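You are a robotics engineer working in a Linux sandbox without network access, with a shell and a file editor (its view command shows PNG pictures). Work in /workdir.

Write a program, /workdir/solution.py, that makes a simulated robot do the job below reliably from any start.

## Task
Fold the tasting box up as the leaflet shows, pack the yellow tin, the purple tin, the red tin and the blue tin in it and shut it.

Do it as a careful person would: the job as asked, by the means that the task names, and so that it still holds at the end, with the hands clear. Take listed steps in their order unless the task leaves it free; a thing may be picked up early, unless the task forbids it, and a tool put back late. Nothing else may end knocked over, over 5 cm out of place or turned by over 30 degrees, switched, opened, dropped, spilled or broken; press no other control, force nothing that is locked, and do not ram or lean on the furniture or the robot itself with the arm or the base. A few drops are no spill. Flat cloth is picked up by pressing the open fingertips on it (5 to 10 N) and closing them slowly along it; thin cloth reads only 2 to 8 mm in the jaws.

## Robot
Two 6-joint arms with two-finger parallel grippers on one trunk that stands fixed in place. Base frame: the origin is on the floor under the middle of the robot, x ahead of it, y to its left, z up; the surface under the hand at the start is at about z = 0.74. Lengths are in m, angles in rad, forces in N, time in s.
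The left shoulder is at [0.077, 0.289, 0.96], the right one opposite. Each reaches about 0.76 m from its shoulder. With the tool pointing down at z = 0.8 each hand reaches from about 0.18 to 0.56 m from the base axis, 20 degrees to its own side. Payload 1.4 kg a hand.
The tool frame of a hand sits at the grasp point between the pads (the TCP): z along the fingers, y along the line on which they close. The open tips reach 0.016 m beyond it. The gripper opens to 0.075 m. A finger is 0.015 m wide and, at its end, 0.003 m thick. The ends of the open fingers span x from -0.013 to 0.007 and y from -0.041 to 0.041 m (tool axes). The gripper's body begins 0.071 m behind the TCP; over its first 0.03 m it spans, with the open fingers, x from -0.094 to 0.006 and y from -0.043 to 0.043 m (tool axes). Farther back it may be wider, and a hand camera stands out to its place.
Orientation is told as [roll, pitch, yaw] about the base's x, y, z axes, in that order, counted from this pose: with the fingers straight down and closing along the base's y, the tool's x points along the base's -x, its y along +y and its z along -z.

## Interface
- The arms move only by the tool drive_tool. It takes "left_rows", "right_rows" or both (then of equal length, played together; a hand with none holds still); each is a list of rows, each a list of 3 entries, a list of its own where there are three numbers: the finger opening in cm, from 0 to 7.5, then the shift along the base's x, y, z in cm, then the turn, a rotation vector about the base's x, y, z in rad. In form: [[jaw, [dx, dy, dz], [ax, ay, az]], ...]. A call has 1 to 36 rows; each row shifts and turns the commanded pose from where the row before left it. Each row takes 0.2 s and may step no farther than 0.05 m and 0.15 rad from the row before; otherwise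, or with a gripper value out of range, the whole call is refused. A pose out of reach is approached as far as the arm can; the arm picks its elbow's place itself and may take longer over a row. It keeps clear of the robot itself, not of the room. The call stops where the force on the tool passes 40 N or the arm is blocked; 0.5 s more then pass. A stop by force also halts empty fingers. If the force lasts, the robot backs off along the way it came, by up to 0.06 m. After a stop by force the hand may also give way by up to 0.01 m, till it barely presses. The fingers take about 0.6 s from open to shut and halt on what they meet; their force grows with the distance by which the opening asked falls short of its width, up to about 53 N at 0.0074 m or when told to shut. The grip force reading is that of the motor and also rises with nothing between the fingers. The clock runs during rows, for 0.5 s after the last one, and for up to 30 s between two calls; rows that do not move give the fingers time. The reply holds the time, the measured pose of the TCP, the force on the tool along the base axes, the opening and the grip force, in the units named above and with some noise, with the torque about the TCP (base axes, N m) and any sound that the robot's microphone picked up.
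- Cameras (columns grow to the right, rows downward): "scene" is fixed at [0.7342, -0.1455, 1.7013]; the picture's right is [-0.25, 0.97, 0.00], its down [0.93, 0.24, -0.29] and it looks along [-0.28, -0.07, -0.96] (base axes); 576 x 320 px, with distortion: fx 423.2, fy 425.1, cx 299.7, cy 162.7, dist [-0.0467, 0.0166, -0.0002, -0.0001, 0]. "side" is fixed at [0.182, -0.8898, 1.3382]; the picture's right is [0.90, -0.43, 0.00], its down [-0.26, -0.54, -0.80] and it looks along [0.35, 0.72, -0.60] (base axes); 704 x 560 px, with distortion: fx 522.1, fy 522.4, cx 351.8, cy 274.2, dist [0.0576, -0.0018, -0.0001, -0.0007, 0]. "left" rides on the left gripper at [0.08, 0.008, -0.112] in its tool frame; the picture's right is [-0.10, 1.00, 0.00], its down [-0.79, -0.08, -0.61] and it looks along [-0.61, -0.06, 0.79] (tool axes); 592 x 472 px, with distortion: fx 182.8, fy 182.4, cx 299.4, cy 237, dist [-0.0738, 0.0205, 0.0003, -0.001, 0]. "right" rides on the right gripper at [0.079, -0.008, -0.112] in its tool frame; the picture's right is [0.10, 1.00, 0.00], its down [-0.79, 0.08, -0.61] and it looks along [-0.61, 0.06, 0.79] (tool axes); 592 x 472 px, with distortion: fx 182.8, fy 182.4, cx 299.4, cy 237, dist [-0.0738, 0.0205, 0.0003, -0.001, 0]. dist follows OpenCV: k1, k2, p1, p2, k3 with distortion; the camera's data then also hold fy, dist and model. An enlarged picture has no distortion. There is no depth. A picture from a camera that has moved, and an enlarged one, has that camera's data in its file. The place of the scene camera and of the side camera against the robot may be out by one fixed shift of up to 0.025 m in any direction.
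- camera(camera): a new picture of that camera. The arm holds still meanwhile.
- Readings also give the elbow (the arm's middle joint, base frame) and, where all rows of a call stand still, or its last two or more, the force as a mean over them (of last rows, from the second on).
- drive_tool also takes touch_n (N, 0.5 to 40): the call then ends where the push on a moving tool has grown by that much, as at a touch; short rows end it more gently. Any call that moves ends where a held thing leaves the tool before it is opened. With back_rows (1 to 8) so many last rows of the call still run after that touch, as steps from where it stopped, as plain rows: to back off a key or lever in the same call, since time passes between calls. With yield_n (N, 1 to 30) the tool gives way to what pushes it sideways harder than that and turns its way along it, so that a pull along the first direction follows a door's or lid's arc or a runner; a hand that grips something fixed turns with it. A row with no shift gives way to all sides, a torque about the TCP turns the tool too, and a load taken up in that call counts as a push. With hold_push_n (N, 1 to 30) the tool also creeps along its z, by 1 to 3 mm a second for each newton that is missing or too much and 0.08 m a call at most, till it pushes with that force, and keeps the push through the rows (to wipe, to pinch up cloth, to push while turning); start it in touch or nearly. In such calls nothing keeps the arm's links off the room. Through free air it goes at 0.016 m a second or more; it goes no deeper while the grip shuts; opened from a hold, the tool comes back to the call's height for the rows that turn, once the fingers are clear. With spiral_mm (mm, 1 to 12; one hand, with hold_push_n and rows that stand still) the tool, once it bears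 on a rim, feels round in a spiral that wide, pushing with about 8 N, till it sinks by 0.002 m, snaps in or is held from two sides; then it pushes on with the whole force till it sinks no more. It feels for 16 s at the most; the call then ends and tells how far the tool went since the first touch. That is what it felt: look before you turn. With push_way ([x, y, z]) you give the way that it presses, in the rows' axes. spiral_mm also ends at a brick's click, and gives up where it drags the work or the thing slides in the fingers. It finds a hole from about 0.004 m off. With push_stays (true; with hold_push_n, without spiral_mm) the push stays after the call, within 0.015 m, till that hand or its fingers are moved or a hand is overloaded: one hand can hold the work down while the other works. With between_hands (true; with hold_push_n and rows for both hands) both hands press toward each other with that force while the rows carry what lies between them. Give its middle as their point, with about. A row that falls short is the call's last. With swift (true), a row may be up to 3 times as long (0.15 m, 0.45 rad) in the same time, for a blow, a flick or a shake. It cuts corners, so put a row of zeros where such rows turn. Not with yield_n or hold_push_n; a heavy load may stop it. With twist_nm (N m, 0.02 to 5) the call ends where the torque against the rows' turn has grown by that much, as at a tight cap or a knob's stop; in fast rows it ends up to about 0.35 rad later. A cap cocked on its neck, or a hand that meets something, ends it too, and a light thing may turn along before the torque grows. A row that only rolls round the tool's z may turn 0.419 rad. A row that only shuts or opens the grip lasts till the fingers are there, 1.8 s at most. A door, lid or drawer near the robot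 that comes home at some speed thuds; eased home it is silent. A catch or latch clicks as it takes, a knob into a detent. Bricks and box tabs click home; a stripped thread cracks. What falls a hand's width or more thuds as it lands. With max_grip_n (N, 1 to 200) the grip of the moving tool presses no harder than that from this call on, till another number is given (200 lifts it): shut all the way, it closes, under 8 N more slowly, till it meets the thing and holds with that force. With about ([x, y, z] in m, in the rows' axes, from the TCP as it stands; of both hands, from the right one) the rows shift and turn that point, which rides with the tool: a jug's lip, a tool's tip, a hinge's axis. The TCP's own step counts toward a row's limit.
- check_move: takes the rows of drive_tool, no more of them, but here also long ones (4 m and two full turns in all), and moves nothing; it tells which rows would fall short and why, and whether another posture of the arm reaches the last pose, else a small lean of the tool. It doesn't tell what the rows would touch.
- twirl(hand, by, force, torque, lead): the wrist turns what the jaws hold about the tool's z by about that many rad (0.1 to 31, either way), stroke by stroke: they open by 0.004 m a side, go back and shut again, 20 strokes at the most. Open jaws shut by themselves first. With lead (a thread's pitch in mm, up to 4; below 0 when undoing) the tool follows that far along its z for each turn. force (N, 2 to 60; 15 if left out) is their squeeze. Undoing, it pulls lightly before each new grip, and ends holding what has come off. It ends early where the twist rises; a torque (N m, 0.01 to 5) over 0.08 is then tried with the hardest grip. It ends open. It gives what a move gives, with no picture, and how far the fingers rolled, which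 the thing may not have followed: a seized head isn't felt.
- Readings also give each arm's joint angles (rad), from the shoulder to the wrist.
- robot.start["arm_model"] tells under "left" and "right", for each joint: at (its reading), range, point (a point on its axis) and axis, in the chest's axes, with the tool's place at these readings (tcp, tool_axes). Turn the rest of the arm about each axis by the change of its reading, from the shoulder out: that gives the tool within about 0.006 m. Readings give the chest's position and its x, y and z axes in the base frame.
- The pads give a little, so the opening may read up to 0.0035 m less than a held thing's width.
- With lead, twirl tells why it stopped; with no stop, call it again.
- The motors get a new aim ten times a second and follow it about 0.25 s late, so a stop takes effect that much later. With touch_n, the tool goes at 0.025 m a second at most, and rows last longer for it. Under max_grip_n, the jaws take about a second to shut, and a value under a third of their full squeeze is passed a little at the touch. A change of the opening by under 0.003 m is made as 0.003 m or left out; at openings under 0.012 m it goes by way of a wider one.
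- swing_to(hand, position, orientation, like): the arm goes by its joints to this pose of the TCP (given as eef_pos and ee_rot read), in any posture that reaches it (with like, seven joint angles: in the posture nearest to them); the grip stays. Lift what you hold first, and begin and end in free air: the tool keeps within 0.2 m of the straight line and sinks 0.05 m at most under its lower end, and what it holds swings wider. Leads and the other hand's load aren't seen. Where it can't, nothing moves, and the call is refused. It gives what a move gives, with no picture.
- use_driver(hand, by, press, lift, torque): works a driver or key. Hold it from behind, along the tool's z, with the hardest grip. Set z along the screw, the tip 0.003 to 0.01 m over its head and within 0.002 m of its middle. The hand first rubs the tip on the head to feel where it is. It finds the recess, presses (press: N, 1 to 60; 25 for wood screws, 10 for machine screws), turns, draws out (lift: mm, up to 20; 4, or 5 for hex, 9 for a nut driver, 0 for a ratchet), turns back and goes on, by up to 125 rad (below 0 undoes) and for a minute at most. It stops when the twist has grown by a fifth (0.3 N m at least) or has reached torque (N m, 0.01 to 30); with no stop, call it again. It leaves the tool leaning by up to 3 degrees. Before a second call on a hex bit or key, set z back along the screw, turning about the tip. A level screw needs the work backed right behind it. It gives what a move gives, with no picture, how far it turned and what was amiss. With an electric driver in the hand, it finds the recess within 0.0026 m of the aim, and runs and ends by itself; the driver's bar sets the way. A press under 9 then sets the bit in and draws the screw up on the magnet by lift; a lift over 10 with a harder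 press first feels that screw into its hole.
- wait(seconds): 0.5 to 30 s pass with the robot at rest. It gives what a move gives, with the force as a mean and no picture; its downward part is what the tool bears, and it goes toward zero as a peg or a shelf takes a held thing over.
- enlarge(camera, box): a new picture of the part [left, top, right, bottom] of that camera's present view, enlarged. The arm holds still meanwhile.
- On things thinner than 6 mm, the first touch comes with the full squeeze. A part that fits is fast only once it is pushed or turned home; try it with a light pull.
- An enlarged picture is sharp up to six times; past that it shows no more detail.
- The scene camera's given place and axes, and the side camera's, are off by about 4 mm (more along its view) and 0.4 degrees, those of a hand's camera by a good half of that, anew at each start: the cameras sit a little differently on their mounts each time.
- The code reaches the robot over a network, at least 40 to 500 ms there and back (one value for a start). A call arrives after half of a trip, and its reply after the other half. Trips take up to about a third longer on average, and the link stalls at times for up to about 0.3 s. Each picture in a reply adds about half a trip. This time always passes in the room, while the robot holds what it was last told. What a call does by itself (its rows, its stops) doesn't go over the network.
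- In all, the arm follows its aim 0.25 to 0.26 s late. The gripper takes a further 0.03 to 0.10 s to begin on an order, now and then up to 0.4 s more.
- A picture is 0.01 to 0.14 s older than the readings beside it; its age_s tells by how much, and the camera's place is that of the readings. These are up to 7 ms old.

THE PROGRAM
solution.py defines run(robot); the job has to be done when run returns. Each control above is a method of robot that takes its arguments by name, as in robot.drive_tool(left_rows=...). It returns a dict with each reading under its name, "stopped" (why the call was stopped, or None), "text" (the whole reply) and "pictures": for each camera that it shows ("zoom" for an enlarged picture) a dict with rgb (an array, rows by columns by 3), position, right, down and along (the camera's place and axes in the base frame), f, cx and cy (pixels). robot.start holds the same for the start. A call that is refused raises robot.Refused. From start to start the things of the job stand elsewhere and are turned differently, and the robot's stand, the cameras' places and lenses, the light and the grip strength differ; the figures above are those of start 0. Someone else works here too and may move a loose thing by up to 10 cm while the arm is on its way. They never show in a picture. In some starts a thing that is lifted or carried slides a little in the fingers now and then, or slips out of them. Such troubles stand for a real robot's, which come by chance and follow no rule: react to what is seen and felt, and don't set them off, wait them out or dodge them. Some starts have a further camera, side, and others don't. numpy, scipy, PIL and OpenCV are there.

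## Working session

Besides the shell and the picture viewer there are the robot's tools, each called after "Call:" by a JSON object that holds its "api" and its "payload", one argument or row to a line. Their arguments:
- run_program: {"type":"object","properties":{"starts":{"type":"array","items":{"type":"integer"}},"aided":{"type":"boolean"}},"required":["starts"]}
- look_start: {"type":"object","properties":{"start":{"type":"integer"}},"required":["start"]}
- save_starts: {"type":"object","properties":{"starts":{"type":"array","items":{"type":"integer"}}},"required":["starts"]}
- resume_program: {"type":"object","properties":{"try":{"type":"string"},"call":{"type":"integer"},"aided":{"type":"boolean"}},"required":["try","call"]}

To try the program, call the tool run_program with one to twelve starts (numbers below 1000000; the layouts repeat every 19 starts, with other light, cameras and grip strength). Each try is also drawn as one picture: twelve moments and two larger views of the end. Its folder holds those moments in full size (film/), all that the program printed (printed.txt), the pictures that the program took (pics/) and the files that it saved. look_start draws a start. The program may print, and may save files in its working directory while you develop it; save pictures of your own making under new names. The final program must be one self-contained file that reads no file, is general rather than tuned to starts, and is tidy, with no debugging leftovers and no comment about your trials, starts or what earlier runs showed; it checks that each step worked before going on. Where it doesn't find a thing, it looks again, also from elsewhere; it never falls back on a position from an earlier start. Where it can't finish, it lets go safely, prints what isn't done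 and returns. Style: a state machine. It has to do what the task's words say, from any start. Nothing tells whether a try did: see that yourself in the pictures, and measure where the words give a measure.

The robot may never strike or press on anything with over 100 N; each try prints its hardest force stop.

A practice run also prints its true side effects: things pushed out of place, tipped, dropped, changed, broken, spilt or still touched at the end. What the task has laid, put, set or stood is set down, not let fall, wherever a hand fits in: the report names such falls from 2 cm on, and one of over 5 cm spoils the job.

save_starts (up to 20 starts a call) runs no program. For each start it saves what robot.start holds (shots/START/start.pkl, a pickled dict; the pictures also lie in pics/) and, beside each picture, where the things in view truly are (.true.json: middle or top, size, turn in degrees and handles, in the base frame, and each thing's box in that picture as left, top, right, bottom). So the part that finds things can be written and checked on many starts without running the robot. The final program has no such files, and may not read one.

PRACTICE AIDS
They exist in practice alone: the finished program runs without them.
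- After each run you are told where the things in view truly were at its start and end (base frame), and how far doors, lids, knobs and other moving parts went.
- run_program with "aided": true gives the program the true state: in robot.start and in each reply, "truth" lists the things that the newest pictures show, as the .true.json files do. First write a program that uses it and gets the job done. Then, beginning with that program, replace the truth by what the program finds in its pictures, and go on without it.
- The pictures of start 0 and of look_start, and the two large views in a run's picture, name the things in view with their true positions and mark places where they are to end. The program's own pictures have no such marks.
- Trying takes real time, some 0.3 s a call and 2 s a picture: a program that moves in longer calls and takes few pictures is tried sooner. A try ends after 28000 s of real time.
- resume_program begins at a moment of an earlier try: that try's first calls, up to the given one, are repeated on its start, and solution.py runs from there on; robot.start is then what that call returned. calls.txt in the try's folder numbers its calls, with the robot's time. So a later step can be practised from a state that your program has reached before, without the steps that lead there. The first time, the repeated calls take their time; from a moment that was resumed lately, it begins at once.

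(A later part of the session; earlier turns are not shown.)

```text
truly, parts that move: tasting box front wall turns from 90 (shut) to 0 (open) degrees: -0 at the start, -0 to 90.5 on the way, 50.6 at the end; tasting box wall top turns from 90 (shut) to 0 (open) degrees: -0 at the start, -3 to 97.3 on the way, 25.8 at the end; tasting box inner wall turns from 90 (shut) to 0 (open) degrees: -0 at the start, -0 to 136.8 on the way, 80.5 at the end; tasting box right front ear turns from 90 (shut) to 0 (open) degrees: -0 at the start, -73.2 to 152.1 on the way, 87.7 at the end; tasting box right side turns from 90 (shut) to 0 (open) degrees: -0 at the start, -0 to 159.4 on the way, 90.6 at the end; tasting box left front ear turns from 90 (shut) to 0 (open) degrees: -0 at the start, -57.9 to 142.1 on the way, 86.5 at the end; tasting box left side turns from 90 (shut) to 0 (open) degrees: -0 at the start, -0 to 155.6 on the way, 89.1 at the end; tasting box back wall turns from 90 (shut) to 0 (open) degrees: -0 at the start, -1.7 to 1.5 on the way, -0 at the end
TROUBLE front_wall t555 ['front_wall']: the tabs did not click home
TROUBLE front_wall t614 ['front_wall']: the tabs did not click home
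TROUBLE front_wall t645 ['make_room', 'drag', 'go']: stopped in row 8 (left hand): the force on the tool passed its limit at 40 N (the readings are fr
TROUBLE front_wall t696 ['front_wall']: the tabs did not click home
Stopped: the tabs did not click home. Not done: folding the front wall over and locking it; packing the tins; raising the back wall and the lid; folding the wings in; folding the tuck in; shutting the lid.
END FRONT_WALL t705 real 1025 cpu 71 looks 88

start 41: the program ran to its end; ended at 844 s after 402 calls; force stops 1, the hardest at 40 N; side effects: none; picture: runs/070_start41/film.png
truly, at the start (base frame, m): tasting box middle [0.309, -0.119, 0.741], turned -153.0 degrees; tin middle [0.437, 0.159, 0.756], turned -172.0 degrees; tasting box inside top [0.31, -0.121, 0.743], turned -153.0 degrees; tin middle [0.352, 0.241, 0.756], turned -99.0 degrees; tin middle [0.224, 0.164, 0.756], turned -91.0 degrees; tin middle [0.228, 0.276, 0.756], turned -106.0 degrees; tasting box front wall middle [0.261, -0.024, 0.741], turned to -0.0 degrees (shut 90.0, open 0.0); tasting box wall top middle [0.248, 0.001, 0.741], turned to -0.0 degrees (shut 90.0, open 0.0); tasting box inner wall middle [0.235, 0.026, 0.741], turned to 0.0 degrees (shut 90.0, open 0.0); tasting box right front ear middle [0.165, -0.072, 0.741], turned to -0.0 degrees (shut 90.0, open 0.0); tasting box left front ear middle [0.355, 0.025, 0.741], turned to -0.0 degrees (shut 90.0, open 0.0); tasting box right side middle [0.214, -0.167, 0.741], turned to -0.0 degrees (shut 90.0, open 0.0); tasting box left side middle [0.404, -0.071, 0.741], turned to -0.0 degrees (shut 90.0, open 0.0); tasting box back wall middle [0.357, -0.214, 0.741], turned to -0.0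 degrees (shut 90.0, open 0.0); tasting box right back ear middle [0.262, -0.262, 0.741], turned to 0.0 degrees (shut 90.0, open 0.0); tasting box left back ear middle [0.452, -0.166, 0.741], turned to 0.0 degrees (shut 90.0, open 0.0)
truly, at the end (base frame, m): tasting box middle [0.376, 0.073, 0.741], turned 172.0 degrees; tin middle [0.403, 0.036, 0.759], turned 92.0 degrees; tasting box inside top [0.376, 0.071, 0.743], turned 172.0 degrees; tin middle [0.411, 0.094, 0.759], turned -178.0 degrees; tin middle [0.349, 0.104, 0.759], turned -157.0 degrees; tasting box wall top middle [0.387, 0.151, 0.791], turned to 92.9 degrees (shut 90.0, open 0.0); tasting box front wall middle [0.387, 0.154, 0.767], turned to 89.4 degrees (shut 90.0, open 0.0); tasting box inner wall middle [0.386, 0.147, 0.766], turned to 86.2 degrees (shut 90.0, open 0.0); tasting box lid flap middle [0.385, 0.142, 0.764], turned to 84.8 degrees (shut 90.0, open 0.0); tasting box right side middle [0.295, 0.084, 0.767], turned to 89.8 degrees (shut 90.0, open 0.0); tasting box right lid wing middle [0.298, 0.079, 0.769], turned to 88.2 degrees (shut 90.0, open 0.0); tasting box left front ear middle [0.438, 0.143, 0.767], turned to 89.6 degrees (shut 90.0, open 0.0); tasting box lid middle [0.375, 0.066, 0.788], turned to 94.9 degrees (shut 90.0, open 0.0); tasting box right back ear middle [0.312, 0.002, 0.767], turned to 89.4 degrees (shut 90.0, open 0.0); tasting box left lid wing middle [0.452, 0.058, 0.769], turned to 89.5 degrees (shut 90.0, open 0.0); tasting box left side middle [0.457, 0.062, 0.767], turned to 89.8 degrees (shut 90.0, open 0.0)
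truly, parts that move: tasting box front wall turns from 90 (shut) to 0 (open) degrees: -0 at the start, -0.1 to 90.6 on the way, 89.4 at the end; tasting box wall top turns from 90 (shut) to 0 (open) degrees: -0 at the start, -0.8 to 96.8 on the way, 92.9 at the end; tasting box inner wall turns from 90 (shut) to 0 (open) degrees: 0 at the start, 0 to 109.9 on the way, 86.2 at the end; tasting box right front ear turns from 90 (shut) to 0 (open) degrees: -0 at the start, -73.4 to 146.3 on the way, 89.6 at the end; tasting box left front ear turns from 90 (shut) to 0 (open) degrees: -0 at the start, -35 to 145.9 on the way, 89.6 at the end; tasting box right side turns from 90 (shut) to 0 (open) degrees: -0 at the start, -0 to 159.3 on the way, 89.8 at the end; tasting box left side turns from 90 (shut) to 0 (open) degrees: -0 at the start, -0 to 149.2 on the way, 89.8 at the end; tasting box back wall turns from 90 (shut) to 0 (open) degrees: -0 at the start, -0 to 90.5 on the way, 87.6 at the end
TROUBLE front_wall t400 ['roll_edge', 'go', 'go']: stopped in row 33 (right hand): the force on the tool passed its limit at 40 N (the readings are fr
The box is folded, packed and shut.
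END DONE t844 real 1363 cpu 94 looks 118

start 42: the program ran to its end; ended at 1029 s after 488 calls; force stops 0; side effects: none; picture: runs/070_start42/film.png
truly, at the start (base frame, m): tasting box middle [0.387, -0.037, 0.741], turned -159.0 degrees; tin middle [0.363, 0.294, 0.756], turned 99.0 degrees; tasting box inside top [0.388, -0.038, 0.743], turned -159.0 degrees; tin middle [0.378, 0.217, 0.756], turned -96.0 degrees; tin middle [0.569, 0.097, 0.756], turned -7.0 degrees; tin middle [0.475, 0.172, 0.756], turned -107.0 degrees; tasting box right side middle [0.288, -0.075, 0.741], turned to -0.0 degrees (shut 90.0, open 0.0); tasting box right front ear middle [0.249, 0.026, 0.741], turned to -0.0 degrees (shut 90.0, open 0.0); tasting box inner wall middle [0.329, 0.116, 0.741], turned to 0.0 degrees (shut 90.0, open 0.0); tasting box wall top middle [0.339, 0.09, 0.741], turned to -0.0 degrees (shut 90.0, open 0.0); tasting box front wall middle [0.349, 0.063, 0.741], turned to -0.0 degrees (shut 90.0, open 0.0); tasting box right back ear middle [0.326, -0.174, 0.741], turned to 0.0 degrees (shut 90.0, open 0.0); tasting box left front ear middle [0.449, 0.102, 0.741], turned to -0.0 degrees (shut 90.0, open 0.0); tasting box back wall middle [0.425, -0.137, 0.741], turned to -0.0 degrees (shut 90.0, open 0.0); tasting box left side middle [0.487, 0.001, 0.741], turned to -0.0 degrees (shut 90.0, open 0.0); tasting box right lid wing middle [0.373, -0.269, 0.741], turned to 0.0 degrees (shut 90.0, open 0.0)
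truly, at the end (base frame, m): tasting box middle [0.385, 0.105, 0.741], turned 174.0 degrees; tin middle [0.416, 0.067, 0.759], turned 53.0 degrees; tasting box inside top [0.385, 0.103, 0.743], turned 174.0 degrees; tin middle [0.352, 0.077, 0.759], turned -64.0 degrees; tin middle [0.421, 0.13, 0.759], turned 141.0 degrees; tin middle [0.356, 0.135, 0.759], turned 109.0 degrees; tasting box right front ear middle [0.342, 0.188, 0.767], turned to 89.6 degrees (shut 90.0, open 0.0); tasting box wall top middle [0.394, 0.183, 0.791], turned to 93.7 degrees (shut 90.0, open 0.0); tasting box front wall middle [0.395, 0.186, 0.767], turned to 89.5 degrees (shut 90.0, open 0.0); tasting box inner wall middle [0.394, 0.179, 0.766], turned to 85.5 degrees (shut 90.0, open 0.0); tasting box lid flap middle [0.393, 0.174, 0.764], turned to 84.8 degrees (shut 90.0, open 0.0); tasting box right side middle [0.304, 0.114, 0.767], turned to 89.8 degrees (shut 90.0, open 0.0); tasting box right lid wing middle [0.308, 0.108, 0.769], turned to 88.1 degrees (shut 90.0, open 0.0); tasting box left front ear middle [0.446, 0.177, 0.767], turned to 89.6 degrees (shut 90.0, open 0.0); tasting box lid middle [0.385, 0.097, 0.788], turned to 94.9 degrees (shut 90.0, open 0.0); tasting box right back ear middle [0.324, 0.032, 0.767], turned to 89.4 degrees (shut 90.0, open 0.0)
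truly, parts that move: tasting box right side turns from 90 (shut) to 0 (open) degrees: -0 at the start, -0 to 159 on the way, 89.8 at the end; tasting box right front ear turns from 90 (shut) to 0 (open) degrees: -0 at the start, -71.8 to 145.7 on the way, 89.6 at the end; tasting box inner wall turns from 90 (shut) to 0 (open) degrees: 0 at the start, 0 to 107.4 on the way, 85.5 at the end; tasting box wall top turns from 90 (shut) to 0 (open) degrees: -0 at the start, -0 to 96.8 on the way, 93.7 at the end; tasting box front wall turns from 90 (shut) to 0 (open) degrees: -0 at the start, -0.1 to 90.6 on the way, 89.5 at the end; tasting box right back ear turns from 90 (shut) to 0 (open) degrees: 0 at the start, -71.8 to 146.4 on the way, 89.4 at the end; tasting box left front ear turns from 90 (shut) to 0 (open) degrees: -0 at the start, -24.2 to 138.4 on the way, 89.6 at the end; tasting box back wall turns from 90 (shut) to 0 (open) degrees: -0 at the start, -0.1 to 90.5 on the way, 87.6 at the end
The box is folded, packed and shut.
END DONE t1028 real 1573 cpu 89 looks 136

start 43: the program ran to its end; ended at 909 s after 377 calls; force stops 0; side effects: none; picture: runs/070_start43/film.png
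truly, at the start (base frame, m): tasting box middle [0.287, -0.148, 0.741], turned -161.0 degrees; tin middle [0.266, 0.261, 0.756], turned 94.0 degrees; tasting box inside top [0.287, -0.15, 0.743], turned -161.0 degrees; tin middle [0.338, 0.161, 0.756], turned -172.0 degrees; tin middle [0.351, 0.291, 0.756], turned -144.0 degrees; tin middle [0.393, 0.062, 0.756], turned 39.0 degrees; tasting box front wall middle [0.252, -0.047, 0.741], turned to -0.0 degrees (shut 90.0, open 0.0); tasting box wall top middle [0.243, -0.021, 0.741], turned to -0.0 degrees (shut 90.0, open 0.0); tasting box inner wall middle [0.234, 0.006, 0.741], turned to 0.0 degrees (shut 90.0, open 0.0); tasting box left front ear middle [0.352, -0.012, 0.741], turned to -0.0 degrees (shut 90.0, open 0.0); tasting box right front ear middle [0.151, -0.081, 0.741], turned to -0.0 degrees (shut 90.0, open 0.0); tasting box left side middle [0.388, -0.114, 0.741], turned to -0.0 degrees (shut 90.0, open 0.0); tasting box right side middle [0.186, -0.183, 0.741], turned to -0.0 degrees (shut 90.0, open 0.0); tasting box back wall middle [0.322, -0.249, 0.741], turned to -0.0 degrees (shut 90.0, open 0.0); tasting box left back ear middle [0.422, -0.214, 0.741], turned to 0.0 degrees (shut 90.0, open 0.0); tasting box right back ear middle [0.221, -0.283, 0.741], turned to 0.0 degrees (shut 90.0, open 0.0)
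truly, at the end (base frame, m): tasting box middle [0.391, 0.075, 0.741], turned 173.0 degrees; tin middle [0.42, 0.039, 0.759], turned 109.0 degrees; tasting box inside top [0.391, 0.073, 0.743], turned 173.0 degrees; tin middle [0.355, 0.047, 0.759], turned -137.0 degrees; tin middle [0.425, 0.098, 0.759], turned 96.0 degrees; tin middle [0.365, 0.105, 0.759], turned -1.0 degrees; tasting box wall top middle [0.4, 0.153, 0.791], turned to 93.0 degrees (shut 90.0, open 0.0); tasting box front wall middle [0.4, 0.156, 0.767], turned to 89.4 degrees (shut 90.0, open 0.0); tasting box inner wall middle [0.399, 0.149, 0.766], turned to 86.2 degrees (shut 90.0, open 0.0); tasting box lid flap middle [0.399, 0.145, 0.764], turned to 84.8 degrees (shut 90.0, open 0.0); tasting box right side middle [0.31, 0.084, 0.767], turned to 89.8 degrees (shut 90.0, open 0.0); tasting box right lid wing middle [0.313, 0.079, 0.769], turned to 89.0 degrees (shut 90.0, open 0.0); tasting box left front ear middle [0.452, 0.147, 0.767], turned to 89.6 degrees (shut 90.0, open 0.0); tasting box lid middle [0.39, 0.068, 0.788], turned to 94.9 degrees (shut 90.0, open 0.0); tasting box right back ear middle [0.329, 0.003, 0.767], turned to 89.4 degrees (shut 90.0, open 0.0); tasting box left lid wing middle [0.467, 0.062, 0.769], turned to 89.7 degrees (shut 90.0, open 0.0)
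truly, parts that move: tasting box front wall turns from 90 (shut) to 0 (open) degrees: -0 at the start, -0.1 to 90.6 on the way, 89.4 at the end; tasting box wall top turns from 90 (shut) to 0 (open) degrees: -0 at the start, -0 to 94.6 on the way, 93 at the end; tasting box inner wall turns from 90 (shut) to 0 (open) degrees: 0 at the start, 0 to 109.5 on the way, 86.2 at the end; tasting box left front ear turns from 90 (shut) to 0 (open) degrees: -0 at the start, -34.8 to 141.2 on the way, 89.6 at the end; tasting box right front ear turns from 90 (shut) to 0 (open) degrees: -0 at the start, -54.6 to 146.3 on the way, 89.6 at the end; tasting box left side turns from 90 (shut) to 0 (open) degrees: -0 at the start, -0 to 149 on the way, 89.8 at the end; tasting box right side turns from 90 (shut) to 0 (open) degrees: -0 at the start, -0 to 154.2 on the way, 89.8 at the end; tasting box back wall turns from 90 (shut) to 0 (open) degrees: -0 at the start, -0.1 to 90.5 on the way, 87.6 at the end
The box is folded, packed and shut.
END DONE t909 real 1439 cpu 76 looks 110

start 44: the program ran to its end; ended at 881 s after 372 calls; force stops 0; side effects: none; picture: runs/070_start44/film.png
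truly, at the start (base frame, m): tasting box middle [0.491, -0.192, 0.741], turned 174.0 degrees; tin middle [0.417, 0.178, 0.756], turned -164.0 degrees; tasting box inside top [0.491, -0.194, 0.743], turned 174.0 degrees; tin middle [0.601, 0.094, 0.756], turned -10.0 degrees; tin middle [0.538, 0.246, 0.756], turned -106.0 degrees; tin middle [0.446, 0.102, 0.756], turned -104.0 degrees; tasting box right front ear middle [0.396, -0.075, 0.741], turned to -0.0 degrees (shut 90.0, open 0.0); tasting box right side middle [0.385, -0.181, 0.741], turned to -0.0 degrees (shut 90.0, open 0.0); tasting box right back ear middle [0.374, -0.287, 0.741], turned to 0.0 degrees (shut 90.0, open 0.0); tasting box front wall middle [0.502, -0.086, 0.741], turned to -0.0 degrees (shut 90.0, open 0.0); tasting box wall top middle [0.505, -0.058, 0.741], turned to -0.0 degrees (shut 90.0, open 0.0); tasting box inner wall middle [0.508, -0.03, 0.741], turned to 0.0 degrees (shut 90.0, open 0.0); tasting box back wall middle [0.48, -0.299, 0.741], turned to -0.0 degrees (shut 90.0, open 0.0); tasting box right lid wing middle [0.374, -0.393, 0.741], turned to 0.0 degrees (shut 90.0, open 0.0); tasting box left front ear middle [0.608, -0.096, 0.741], turned to -0.0 degrees (shut 90.0, open 0.0); tasting box left side middle [0.597, -0.203, 0.741], turned to -0.0 degrees (shut 90.0, open 0.0)
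truly, at the end (base frame, m): tasting box middle [0.366, -0.076, 0.742], turned 176.0 degrees; tin middle [0.422, 0.275, 0.756], turned -149.0 degrees; tasting box inside top [0.366, -0.078, 0.743], turned 176.0 degrees; tin middle [0.616, 0.214, 0.756], turned 2.0 degrees; tin middle [0.538, 0.246, 0.756], turned -106.0 degrees; tin middle [0.322, 0.215, 0.756], turned -108.0 degrees; tasting box lid flap middle [0.343, -0.381, 0.742], turned to 0.1 degrees (shut 90.0, open 0.0); tasting box lid middle [0.351, -0.284, 0.742], turned to -0.1 degrees (shut 90.0, open 0.0); tasting box right lid wing middle [0.254, -0.28, 0.742], turned to 0.0 degrees (shut 90.0, open 0.0); tasting box left lid wing middle [0.446, -0.294, 0.742], turned to 0.0 degrees (shut 90.0, open 0.0); tasting box wall top middle [0.375, 0.037, 0.784], turned to 35.0 degrees (shut 90.0, open 0.0); tasting box back wall middle [0.358, -0.183, 0.742], turned to 0.0 degrees (shut 90.0, open 0.0); tasting box inner wall middle [0.373, 0.014, 0.796], turned to 72.7 degrees (shut 90.0, open 0.0); tasting box right back ear middle [0.303, -0.152, 0.77], turned to 84.7 degrees (shut 90.0, open 0.0); tasting box right front ear middle [0.316, 0.009, 0.77], turned to 85.0 degrees (shut 90.0, open 0.0); tasting box front wall middle [0.373, 0.021, 0.761], turned to 51.4 degrees (shut 90.0, open 0.0)
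truly, parts that move: tasting box right front ear turns from 90 (shut) to 0 (open) degrees: -0 at the start, -16.6 to 146.2 on the way, 85 at the end; tasting box right side turns from 90 (shut) to 0 (open) degrees: -0 at the start, -0 to 142 on the way, 81.9 at the end; tasting box right back ear turns from 90 (shut) to 0 (open) degrees: 0 at the start, -16.6 to 146.1 on the way, 84.7 at the end; tasting box front wall turns from 90 (shut) to 0 (open) degrees: -0 at the start, -0.1 to 91.6 on the way, 51.4 at the end; tasting box wall top turns from 90 (shut) to 0 (open) degrees: -0 at the start, -0.1 to 61.7 on the way, 35 at the end; tasting box inner wall turns from 90 (shut) to 0 (open) degrees: 0 at the start, 0 to 122.5 on the way, 72.7 at the end; tasting box back wall turns from 90 (shut) to 0 (open) degrees: -0 at the start, -0.1 to 0.3 on the way, 0 at the end; tasting box right lid wing turns from 90 (shut) to 0 (open) degrees: 0 at the start, 0 to 0 on the way, 0 at the end
TROUBLE front_wall t546 ['front_wall']: the tabs did not click home
TROUBLE front_wall t654 ['front_wall']: the tabs did not click home
TROUBLE front_wall t763 ['front_wall']: the tabs did not click home
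TROUBLE front_wall t870 ['front_wall']: the tabs did not click home
Stopped: the tabs did not click home. Not done: folding the front wall over and locking it; packing the tins; raising the back wall and the lid; folding the wings in; folding the tuck in; shutting the lid.
END FRONT_WALL t881 real 1242 cpu 69 looks 77

start 45: the program ran to its end; ended at 881 s after 431 calls; force stops 0; side effects: none; picture: runs/070_start45/film.png
truly, at the start (base frame, m): tasting box middle [0.398, -0.071, 0.741], turned 160.0 degrees; tin middle [0.63, 0.222, 0.756], turned 114.0 degrees; tasting box inside top [0.397, -0.072, 0.743], turned 160.0 degrees; tin middle [0.432, 0.213, 0.756], turned -101.0 degrees; tin middle [0.398, 0.382, 0.756], turned 32.0 degrees; tin middle [0.54, 0.317, 0.756], turned -172.0 degrees; tasting box right side middle [0.297, -0.034, 0.741], turned to -0.0 degrees (shut 90.0, open 0.0); tasting box right front ear middle [0.334, 0.067, 0.741], turned to -0.0 degrees (shut 90.0, open 0.0); tasting box right back ear middle [0.261, -0.134, 0.741], turned to 0.0 degrees (shut 90.0, open 0.0); tasting box front wall middle [0.434, 0.03, 0.741], turned to -0.0 degrees (shut 90.0, open 0.0); tasting box back wall middle [0.361, -0.171, 0.741], turned to -0.0 degrees (shut 90.0, open 0.0); tasting box wall top middle [0.444, 0.056, 0.741], turned to -0.0 degrees (shut 90.0, open 0.0); tasting box inner wall middle [0.453, 0.083, 0.741], turned to -0.0 degrees (shut 90.0, open 0.0); tasting box right lid wing middle [0.235, -0.237, 0.741], turned to 0.0 degrees (shut 90.0, open 0.0); tasting box left side middle [0.498, -0.107, 0.741], turned to -0.0 degrees (shut 90.0, open 0.0); tasting box lid middle [0.327, -0.267, 0.741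], turned to -0.0 degrees (shut 90.0, open 0.0)
truly, at the end (base frame, m): tasting box middle [0.406, 0.07, 0.741], turned 169.0 degrees; tin middle [0.426, 0.036, 0.759], turned 101.0 degrees; tasting box inside top [0.405, 0.068, 0.743], turned 169.0 degrees; tin middle [0.368, 0.044, 0.759], turned -87.0 degrees; tin middle [0.443, 0.093, 0.759], turned -118.0 degrees; tin middle [0.378, 0.103, 0.759], turned 128.0 degrees; tasting box right front ear middle [0.37, 0.157, 0.767], turned to 89.6 degrees (shut 90.0, open 0.0); tasting box wall top middle [0.421, 0.147, 0.791], turned to 92.9 degrees (shut 90.0, open 0.0); tasting box front wall middle [0.422, 0.15, 0.767], turned to 89.4 degrees (shut 90.0, open 0.0); tasting box inner wall middle [0.42, 0.143, 0.766], turned to 86.2 degrees (shut 90.0, open 0.0); tasting box right side middle [0.326, 0.086, 0.767], turned to 89.8 degrees (shut 90.0, open 0.0); tasting box lid flap middle [0.419, 0.139, 0.764], turned to 84.8 degrees (shut 90.0, open 0.0); tasting box right lid wing middle [0.329, 0.081, 0.769], turned to 88.4 degrees (shut 90.0, open 0.0); tasting box lid middle [0.404, 0.063, 0.788], turned to 94.9 degrees (shut 90.0, open 0.0); tasting box left front ear middle [0.472, 0.137, 0.767], turned to 89.6 degrees (shut 90.0, open 0.0); tasting box right back ear middle [0.338, 0.004, 0.767], turned to 89.4 degrees (shut 90.0, open 0.0)
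truly, parts that move: tasting box right side turns from 90 (shut) to 0 (open) degrees: -0 at the start, -0 to 160 on the way, 89.8 at the end; tasting box right front ear turns from 90 (shut) to 0 (open) degrees: -0 at the start, -75.1 to 146 on the way, 89.6 at the end; tasting box right back ear turns from 90 (shut) to 0 (open) degrees: 0 at the start, -75 to 146.2 on the way, 89.4 at the end; tasting box front wall turns from 90 (shut) to 0 (open) degrees: -0 at the start, -0 to 90.6 on the way, 89.4 at the end; tasting box back wall turns from 90 (shut) to 0 (open) degrees: -0 at the start, -0.3 to 90.5 on the way, 87.6 at the end; tasting box wall top turns from 90 (shut) to 0 (open) degrees: -0 at the start, -0 to 97.4 on the way, 92.9 at the end; tasting box inner wall turns from 90 (shut) to 0 (open) degrees: -0 at the start, -0 to 109.9 on the way, 86.2 at the end; tasting box right lid wing turns from 90 (shut) to 0 (open) degrees: 0 at the start, 0 to 154.3 on the way, 88.4 at the end
TROUBLE pack t541 ['carry', 'go', 'go']: stopped in row 10 (left hand): the held thing left the tool; the commanded pose is now the measured one
The box is folded, packed and shut.
END DONE t881 real 1432 cpu 82 looks 125

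start 46: the program ran to its end; ended at 917 s after 448 calls; force stops 0; side effects: none; picture: runs/070_start46/film.png
truly, at the start (base frame, m): tasting box middle [0.496, -0.222, 0.741], turned 164.0 degrees; tin middle [0.383, 0.092, 0.756], turned -69.0 degrees; tasting box inside top [0.496, -0.224, 0.743], turned 164.0 degrees; tin middle [0.372, 0.196, 0.756], turned -14.0 degrees; tin middle [0.468, 0.054, 0.756], turned -77.0 degrees; tin middle [0.576, 0.051, 0.756], turned 11.0 degrees; tasting box right side middle [0.394, -0.194, 0.741], turned to -0.0 degrees (shut 90.0, open 0.0); tasting box right front ear middle [0.423, -0.09, 0.741], turned to -0.0 degrees (shut 90.0, open 0.0); tasting box right back ear middle [0.365, -0.296, 0.741], turned to 0.0 degrees (shut 90.0, open 0.0); tasting box front wall middle [0.525, -0.119, 0.741], turned to -0.0 degrees (shut 90.0, open 0.0); tasting box wall top middle [0.533, -0.092, 0.741], turned to -0.0 degrees (shut 90.0, open 0.0); tasting box inner wall middle [0.54, -0.065, 0.741], turned to 0.0 degrees (shut 90.0, open 0.0); tasting box back wall middle [0.467, -0.325, 0.741], turned to -0.0 degrees (shut 90.0, open 0.0); tasting box right lid wing middle [0.347, -0.4, 0.741], turned to 0.0 degrees (shut 90.0, open 0.0); tasting box left side middle [0.599, -0.251, 0.741], turned to -0.0 degrees (shut 90.0, open 0.0); tasting box left front ear middle [0.628, -0.148, 0.741], turned to -0.0 degrees (shut 90.0, open 0.0)
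truly, at the end (base frame, m): tasting box middle [0.402, 0.1, 0.741], turned 172.0 degrees; tin middle [0.43, 0.062, 0.759], turned -82.0 degrees; tasting box inside top [0.401, 0.098, 0.743], turned 172.0 degrees; tin middle [0.366, 0.072, 0.759], turned -16.0 degrees; tin middle [0.438, 0.122, 0.759], turned -118.0 degrees; tin middle [0.378, 0.13, 0.759], turned 49.0 degrees; tasting box right front ear middle [0.36, 0.185, 0.767], turned to 89.6 degrees (shut 90.0, open 0.0); tasting box wall top middle [0.412, 0.178, 0.791], turned to 92.7 degrees (shut 90.0, open 0.0); tasting box front wall middle [0.413, 0.181, 0.767], turned to 89.4 degrees (shut 90.0, open 0.0); tasting box inner wall middle [0.412, 0.174, 0.767], turned to 86.5 degrees (shut 90.0, open 0.0); tasting box lid flap middle [0.411, 0.17, 0.764], turned to 84.8 degrees (shut 90.0, open 0.0); tasting box right side middle [0.321, 0.111, 0.767], turned to 89.8 degrees (shut 90.0, open 0.0); tasting box right lid wing middle [0.324, 0.106, 0.769], turned to 88.3 degrees (shut 90.0, open 0.0); tasting box lid middle [0.401, 0.093, 0.788], turned to 94.9 degrees (shut 90.0, open 0.0); tasting box left front ear middle [0.464, 0.171, 0.767], turned to 89.6 degrees (shut 90.0, open 0.0); tasting box right back ear middle [0.338, 0.03, 0.767], turned to 89.4 degrees (shut 90.0, open 0.0)
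truly, parts that move: tasting box right side turns from 90 (shut) to 0 (open) degrees: -0 at the start, -0 to 159.6 on the way, 89.8 at the end; tasting box right front ear turns from 90 (shut) to 0 (open) degrees: -0 at the start, -73.6 to 146.5 on the way, 89.6 at the end; tasting box right back ear turns from 90 (shut) to 0 (open) degrees: 0 at the start, -73.5 to 145.7 on the way, 89.4 at the end; tasting box front wall turns from 90 (shut) to 0 (open) degrees: -0 at the start, -0.3 to 90.6 on the way, 89.4 at the end; tasting box wall top turns from 90 (shut) to 0 (open) degrees: -0 at the start, -0 to 94.7 on the way, 92.7 at the end; tasting box inner wall turns from 90 (shut) to 0 (open) degrees: 0 at the start, -0.1 to 110.2 on the way, 86.5 at the end; tasting box back wall turns from 90 (shut) to 0 (open) degrees: -0 at the start, -0 to 90.5 on the way, 87.6 at the end; tasting box right lid wing turns from 90 (shut) to 0 (open) degrees: 0 at the start, 0 to 154.1 on the way, 88.3 at the end
TROUBLE right_side t51 ['carry', 'go', 'go']: stopped in row 10 (left hand): the held thing left the tool; the commanded pose is now the measured one
TROUBLE pack t656 ['carry', 'go', 'go']: stopped in row 11 (left hand): the held thing left the tool; the commanded pose is now the measured one
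The box is folded, packed and shut.
END DONE t917 real 1412 cpu 107 looks 130

start 47: the program ran to its end; ended at 901 s after 406 calls; force stops 0; side effects: none; picture: runs/070_start47/film.png
truly, at the start (base frame, m): tasting box middle [0.397, -0.226, 0.741], turned -172.0 degrees; tin middle [0.258, 0.032, 0.756], turned -129.0 degrees; tasting box inside top [0.397, -0.228, 0.743], turned -172.0 degrees; tin middle [0.343, 0.039, 0.756], turned 63.0 degrees; tin middle [0.519, 0.003, 0.756], turned -89.0 degrees; tin middle [0.436, 0.039, 0.756], turned -77.0 degrees; tasting box right side middle [0.291, -0.241, 0.741], turned to -0.0 degrees (shut 90.0, open 0.0); tasting box right front ear middle [0.277, -0.135, 0.741], turned to -0.0 degrees (shut 90.0, open 0.0); tasting box front wall middle [0.382, -0.121, 0.741], turned to -0.0 degrees (shut 90.0, open 0.0); tasting box right back ear middle [0.306, -0.346, 0.741], turned to 0.0 degrees (shut 90.0, open 0.0); tasting box wall top middle [0.378, -0.093, 0.741], turned to -0.0 degrees (shut 90.0, open 0.0); tasting box back wall middle [0.412, -0.332, 0.741], turned to -0.0 degrees (shut 90.0, open 0.0); tasting box inner wall middle [0.374, -0.065, 0.741], turned to 0.0 degrees (shut 90.0, open 0.0); tasting box left side middle [0.503, -0.212, 0.741], turned to -0.0 degrees (shut 90.0, open 0.0); tasting box left front ear middle [0.488, -0.105, 0.741], turned to -0.0 degrees (shut 90.0, open 0.0); tasting box left back ear middle [0.517, -0.317, 0.741], turned to 0.0 degrees (shut 90.0, open 0.0)
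truly, at the end (base frame, m): tasting box middle [0.404, 0.099, 0.741], turned 174.0 degrees; tin middle [0.431, 0.064, 0.759], turned -59.0 degrees; tasting box inside top [0.404, 0.097, 0.743], turned 174.0 degrees; tin middle [0.37, 0.073, 0.759], turned 115.0 degrees; tin middle [0.437, 0.123, 0.759], turned 135.0 degrees; tin middle [0.376, 0.13, 0.759], turned -102.0 degrees; tasting box right front ear middle [0.361, 0.183, 0.767], turned to 89.6 degrees (shut 90.0, open 0.0); tasting box wall top middle [0.413, 0.177, 0.791], turned to 92.7 degrees (shut 90.0, open 0.0); tasting box front wall middle [0.413, 0.18, 0.767], turned to 89.4 degrees (shut 90.0, open 0.0); tasting box inner wall middle [0.412, 0.173, 0.767], turned to 86.5 degrees (shut 90.0, open 0.0); tasting box lid flap middle [0.412, 0.169, 0.764], turned to 84.8 degrees (shut 90.0, open 0.0); tasting box right side middle [0.323, 0.108, 0.767], turned to 89.7 degrees (shut 90.0, open 0.0); tasting box right lid wing middle [0.327, 0.103, 0.769], turned to 88.7 degrees (shut 90.0, open 0.0); tasting box left front ear middle [0.465, 0.171, 0.767], turned to 89.6 degrees (shut 90.0, open 0.0); tasting box lid middle [0.403, 0.092, 0.788], turned to 94.9 degrees (shut 90.0, open 0.0); tasting box right back ear middle [0.342, 0.027, 0.767], turned to 89.4 degrees (shut 90.0, open 0.0)
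truly, parts that move: tasting box right side turns from 90 (shut) to 0 (open) degrees: -0 at the start, -0 to 156.4 on the way, 89.7 at the end; tasting box right front ear turns from 90 (shut) to 0 (open) degrees: -0 at the start, -62.1 to 146 on the way, 89.6 at the end; tasting box front wall turns from 90 (shut) to 0 (open) degrees: -0 at the start, -0.1 to 90.6 on the way, 89.4 at the end; tasting box right back ear turns from 90 (shut) to 0 (open) degrees: 0 at the start, -62 to 146.1 on the way, 89.4 at the end; tasting box wall top turns from 90 (shut) to 0 (open) degrees: -0 at the start, -0.1 to 98 on the way, 92.7 at the end; tasting box back wall turns from 90 (shut) to 0 (open) degrees: -0 at the start, -0.6 to 90.5 on the way, 87.6 at the end; tasting box inner wall turns from 90 (shut) to 0 (open) degrees: 0 at the start, 0 to 110.2 on the way, 86.5 at the end; tasting box left side turns from 90 (shut) to 0 (open) degrees: -0 at the start, -0 to 156.7 on the way, 89.8 at the end
TROUBLE front_wall t495 ['front_wall']: the tabs did not click home
The box is folded, packed and shut.
END DONE t901 real 1416 cpu 90 looks 117
```

```bash
cd /workdir && cat dev/ctx.sh; grep -n "look" runs/070_start44/log.txt | grep -v "^.*tins" | sed -n '1,200p' | awk 'length>70' | cut -c1-170 | head -50
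```

```text
# ctx.sh run pattern before [after]
grep -m${5:-1} -B$3 -A${4:-0} "$2" runs/$1/log.txt | sed 's/ P 0,0,0//g; s/ F [-0-9,]*//g' | cut -c1-175
99:  look28 zr q0.94 0.359 -0.069 86 err -8 2 0 rs=88~1/81 rfe=-3~3/-3 rbe=-3~3/-3
116:  look32 zr q0.91 0.359 -0.068 86 err -8 3 0 rs=87~1/81 ls=87~1/86 lfe=-15~4/-12 lbe=-12~3/-13
130:  look38 zl q0.91 0.359 -0.070 86 err -8 1 0 ls=86~1/86 lbe=85~1/85
137:  look42 zl q0.93 0.360 -0.069 86 err -6 3 1 rs=85~1/82 rbe=85~1/85
152:  look48 zr q0.92 0.360 -0.068 86 err -6 4 -0 ls=84~1/84 lfe=84~1/80
154:  look50 zl q0.96 0.359 -0.069 86 err -7 3 -0 rfe=-3~2/-3 lfe=84~1/80
159:  look52 zr q0.83 0.359 -0.069 86 err -7 3 -0 rs=85~1/82 rfe=85~1/85 lfe=84~1/80
219:  look60 s q0.99 0.360 -0.071 85 err -5 4 0 fw=49~5/51 wt=49~8/35 iw=58~9/73
220:  look61 zlr q0.93 0.360 -0.072 86 err -5 3 1 fw=50~5/51 wt=37~6/35 iw=67~6/73
226:  look64 zl q0.97 0.360 -0.072 86 err -5 3 1 fw=50~2/51 wt=37~3/35 iw=69~3/73
266:  look66 s q0.99 0.361 -0.073 86 err -4 3 1 fw=50~5/51 wt=46~8/35 iw=60~9/73
267:  look67 zlr q0.93 0.361 -0.074 86 err -4 2 1 fw=50~5/51 wt=41~6/35 iw=64~6/73
273:  look70 zl q0.98 0.360 -0.074 86 err -5 2 1 fw=50~2/51 wt=35~3/35 iw=71~3/73
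313:  look72 s q0.98 0.362 -0.073 86 err -4 3 -0 fw=49~5/51 wt=48~8/35 iw=59~9/73
314:  look73 zlr q0.94 0.361 -0.074 86 err -5 2 -0 fw=50~5/51 wt=40~6/35 iw=64~6/73
320:  look76 zl q0.96 0.361 -0.074 86 err -5 2 -0 fw=50~2/51 wt=35~3/35 iw=70~3/73
```

```bash
cd /workdir && for s in 38 39 40 41 42 43 44 45 46 47; do echo "-- $s"; grep -E "look.* (rs|ls)=[0-9]{2}~" runs/070_start$s/log.txt | grep -oE "look[0-9]+|(rs|ls)=[-0-9~/?]+" | tr '\n' ' ' | cut -c1-260; echo; done
```

```text
-- 38
look19 rs=14~3/14 look23 ls=15~3/16 look27 rs=92~1/90 look31 ls=91~1/90 look37 ls=85~1/86 look41 rs=87~1/86 look47 ls=85~1/85 look51 rs=87~1/86 look55 rs=87~1/86 look59 ls=85~0/91 look61 ls=85~0/91 

-- 39
look19 rs=16~3/16 look23 rs=88~1/87 look29 ls=17~3/18 look33 ls=87~1/87 look39 ls=86~1/86 look43 rs=86~1/86 look49 ls=85~1/85 look53 rs=87~1/86 

-- 40
look17 rs=22~3/20 look21 rs=92~1/91 look27 ls=17~3/19 look31 ls=91~1/91 look37 ls=85~1/85 look41 rs=85~1/86 look45 rs=86~1/86 look53 ls=85~1/85 look57 rs=86~1/86 look61 rs=86~1/86 look65 rs=85~1/85 look69 ls=85~0/92 look71 ls=85~0/92 look77 rs=86~0/90 ls=86~0/

-- 41
look17 rs=20~2/21 look21 ls=18~3/18 look25 rs=93~1/92 look29 ls=88~1/88 look37 ls=86~1/86 look41 rs=86~1/86 look47 ls=86~1/86 look51 rs=86~1/86 look55 rs=87~1/86 

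-- 42
look31 rs=10~3/10 look43 rs=91~1/90 look51 ls=87~1/86 look59 ls=86~1/86 look63 rs=87~1/86 look71 ls=84~1/84 look75 rs=88~1/88 look79 rs=87~1/87 

-- 43
look15 rs=16~2/17 look19 ls=20~3/20 look23 rs=90~1/89 look27 ls=89~1/88 look33 ls=86~1/86 look37 rs=86~1/86 look45 ls=86~1/85 look49 rs=87~1/86 look53 rs=86~1/86 

-- 44
look20 rs=12~3/13 look24 ls=12~3/12 look28 rs=88~1/81 look30 rs=88~1/81 look32 rs=87~1/81 ls=87~1/86 look38 ls=86~1/86 look42 rs=85~1/82 look48 ls=84~1/84 look52 rs=85~1/82 

-- 45
look16 rs=17~3/20 look24 rs=92~1/91 look30 ls=90~1/90 look36 ls=86~1/86 look40 rs=87~1/86 look50 ls=85~1/84 look54 ls=86~1/85 look58 rs=87~1/86 look62 rs=86~1/86 look66 ls=85~0/91 look68 ls=85~0/91 

-- 46
look25 rs=16~3/17 look29 ls=16~3/16 look33 rs=91~1/90 look37 ls=87~1/86 look43 ls=86~1/86 look47 rs=87~1/86 look55 ls=86~1/86 look59 ls=86~1/85 look63 rs=86~1/86 look67 rs=86~1/86 

-- 47
look22 rs=18~3/21 look26 ls=18~3/19 look30 rs=90~1/89 look34 ls=91~1/90 look40 ls=86~1/85 look44 rs=86~1/86 look50 ls=86~1/86 look54 rs=86~1/86 look58 rs=86~1/86 look62 ls=86~0/91 look64 ls=86~0/91 
```

```bash
cd /workdir && sed -n '84,116p' runs/070_start44/log.txt | sed 's/ F [-0-9,]*//g' | cut -c1-150; for s in 38 39 40 41 42 43 45 46 47; do grep "push_over" runs/070_start$s/log.txt | grep -B1 "R g.*P 0,0,0" | grep -v "^--" | grep -v "R g[^L]*P 0,0,0" | sed 's/ F [-0-9,]*//g; s/.*R g/R g/' | tr '\n' '|' | cut -c1-200; echo; done
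```

```text
  look24 zr q0.97 0.360 -0.069 86 err -7 2 -0 ls=12~3/12
 195 raise_side R g55.1/0 at -15,92,75 P 0,0,0 off 0,1,-2
 197 hold_down L g0.0/42 at 28,-1,92 P 0,0,0 off 1,-1,-1
 199 hold_down L g0.0/43 at 27,-2,12 P 0,0,0 off 0,-2,-0
 202 land<hold_down L g0.0/42 at 27,3,-1 P 0,0,-28 off 0,3,-4
  look26 zr q0.97 0.361 -0.070 86 err -6 1 -0 
 205 push_over L g0.0/42 at 28,3,0 P 0,0,-28 off 0,1,-3 R g55.1/0 at -13,112,13 P 0,0,0 off 2,-0,1
 207 land<push_over R g54.7/0 at -14,110,5 P 0,0,-3 off 1,-2,6
 211 push_over L g0.0/42 at 26,4,-1 P -0,3,-28 off -2,3,-4 R g55.5/2 at -17,59,35 P 0,-5,-4 off -2,3,-1
 213 push_over L g0.0/42 at 26,4,-1 P -0,3,-28 off -2,3,-4 R g55.5/3 at -17,44,32 P 0,-5,-2 off -2,2,-2
 216 push_over L g0.0/42 at 26,4,-1 P -0,2,-28 off -1,2,-4 R g55.5/3 at -24,36,18 P 0,-4,-13 off -9,11,2
 220 push_over L g0.0/42 at 26,4,-1 P -0,2,-28 off -1,2,-4 R g55.5/2 at -23,43,12 P 0,-4,-21 off -8,7,1
 223 push_over L g0.0/42 at 26,4,-1 P -0,2,-28 off -1,2,-4 R g57.0/11 at -25,54,5 P 0,-4,-26 off -10,11,-3
 226 push_over L g0.0/42 at 28,3,-0 P 0,0,-28 off 0,1,-3 R g55.1/0 at -15,65,81 P 0,0,0 off -0,2,-3
 229 lift_off<raise_side L g0.0/43 at 41,4,72 P 0,0,0 off -0,2,-6 R g55.1/0 at -60,1,105 P 0,0,0 off 0,1,0
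  look28 zr q0.94 0.359 -0.069 86 err -8 2 0 rs=88~1/81 rfe=-3~3/-3 rbe=-3~3/-3
== left_side t228.7 cpu 27
 234 side L g0.0/42 at 198,1,126 P 0,0,0 off -2,1,-4
 236 raise_side R g55.1/0 at -14,-90,77 P 0,0,0 off 1,1,0
 238 hold_down L g0.0/42 at 28,42,93 P 0,0,0 off 1,-3,0
 240 hold_down L g0.0/42 at 26,43,12 P 0,0,0 off -1,-2,0
 243 land<hold_down L g0.0/42 at 27,48,-0 P 0,0,-28 off 0,3,-3
  look30 zr q0.92 0.360 -0.069 86 err -7 2 0 rs=88~1/81
 246 push_over L g0.0/42 at 27,49,-0 P 0,0,-28 off -0,2,-3 R g55.1/0 at -14,-112,14 P 0,0,0 off 1,0,3
 248 land<push_over R g54.7/0 at -13,-112,3 P 0,0,-3 off 2,0,4
 252 push_over L g0.0/42 at 28,49,1 P -0,-3,-28 off 1,1,-2 R g55.5/2 at -16,-51,30 P 0,5,-4 off -1,5,-7
 254 push_over L g0.0/42 at 28,49,1 P -0,-2,-28 off 1,1,-2 R g55.5/2 at -16,-44,28 P 0,5,-2 off -1,-2,-7
 257 push_over L g0.0/42 at 28,49,0 P -0,-2,-28 off 0,2,-3 R g55.5/2 at -16,-29,16 P 0,4,-16 off -1,-1,4
 260 push_over L g0.0/42 at 28,49,0 P -0,-2,-28 off 0,2,-3 R g55.5/2 at -16,-28,15 P 0,4,-21 off -1,1,3
 263 push_over L g0.0/42 at 28,49,0 P -0,-2,-28 off 0,1,-3 R g55.5/2 at -17,-27,11 P 0,4,-24 off -2,2,-1
 267 push_over L g0.0/42 at 27,50,-0 P 0,0,-28 off 0,2,-3 R g55.1/0 at -16,-62,76 P 0,0,0 off -1,2,-4
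 269 lift_off<raise_side L g0.0/43 at 41,49,72 P 0,0,0 off -0,1,-6 R g55.1/0 at -61,1,103 P 0,0,0 off -1,1,-2
  look32 zr q0.91 0.359 -0.068 86 err -8 3 0 rs=87~1/81 ls=87~1/86 lfe=-15~4/-12 lbe=-12~3/-13
R g54.9/1 at -19,26,15 P -0,-4,-20 off -4,-3,-2|R g55.3/2 at -15,-24,12 P -0,4,-24 off 0,2,-1|

R g55.4/1 at -23,31,16 P -0,-4,-20 off -8,-1,1|R g54.8/2 at -20,-25,14 P 0,4,-23 off -5,0,1|

R g55.2/2 at -16,24,15 P -0,-4,-21 off -1,-2,-2|R g55.2/2 at -18,-25,14 P 0,4,-19 off -3,-0,-0|

R g55.0/2 at -15,23,16 P -0,-4,-15 off -0,-0,-3|R g54.9/2 at -15,-23,16 P 0,4,-22 off -0,0,1|

R g55.0/1 at -21,27,13 P -0,-4,-22 off -6,-3,-1|R g55.4/2 at -17,-26,16 P 0,4,-23 off -2,1,1|

R g54.7/1 at -19,29,15 P -0,-4,-21 off -4,-2,1|R g55.1/2 at -14,-27,14 P 0,4,-24 off 1,1,0|

R g55.2/1 at -20,29,13 P -0,-4,-25 off -5,-3,-0|R g55.4/2 at -16,-24,15 P -0,4,-23 off -1,2,0|

R g54.7/2 at -22,31,12 P -0,-4,-23 off -7,-3,-0|R g55.1/2 at -18,-27,14 P 0,4,-23 off -3,2,0|

R g55.3/1 at -18,27,14 P -0,-4,-20 off -3,-2,-1|R g55.3/2 at -12,-22,14 P -0,4,-22 off 3,3,-1|
```

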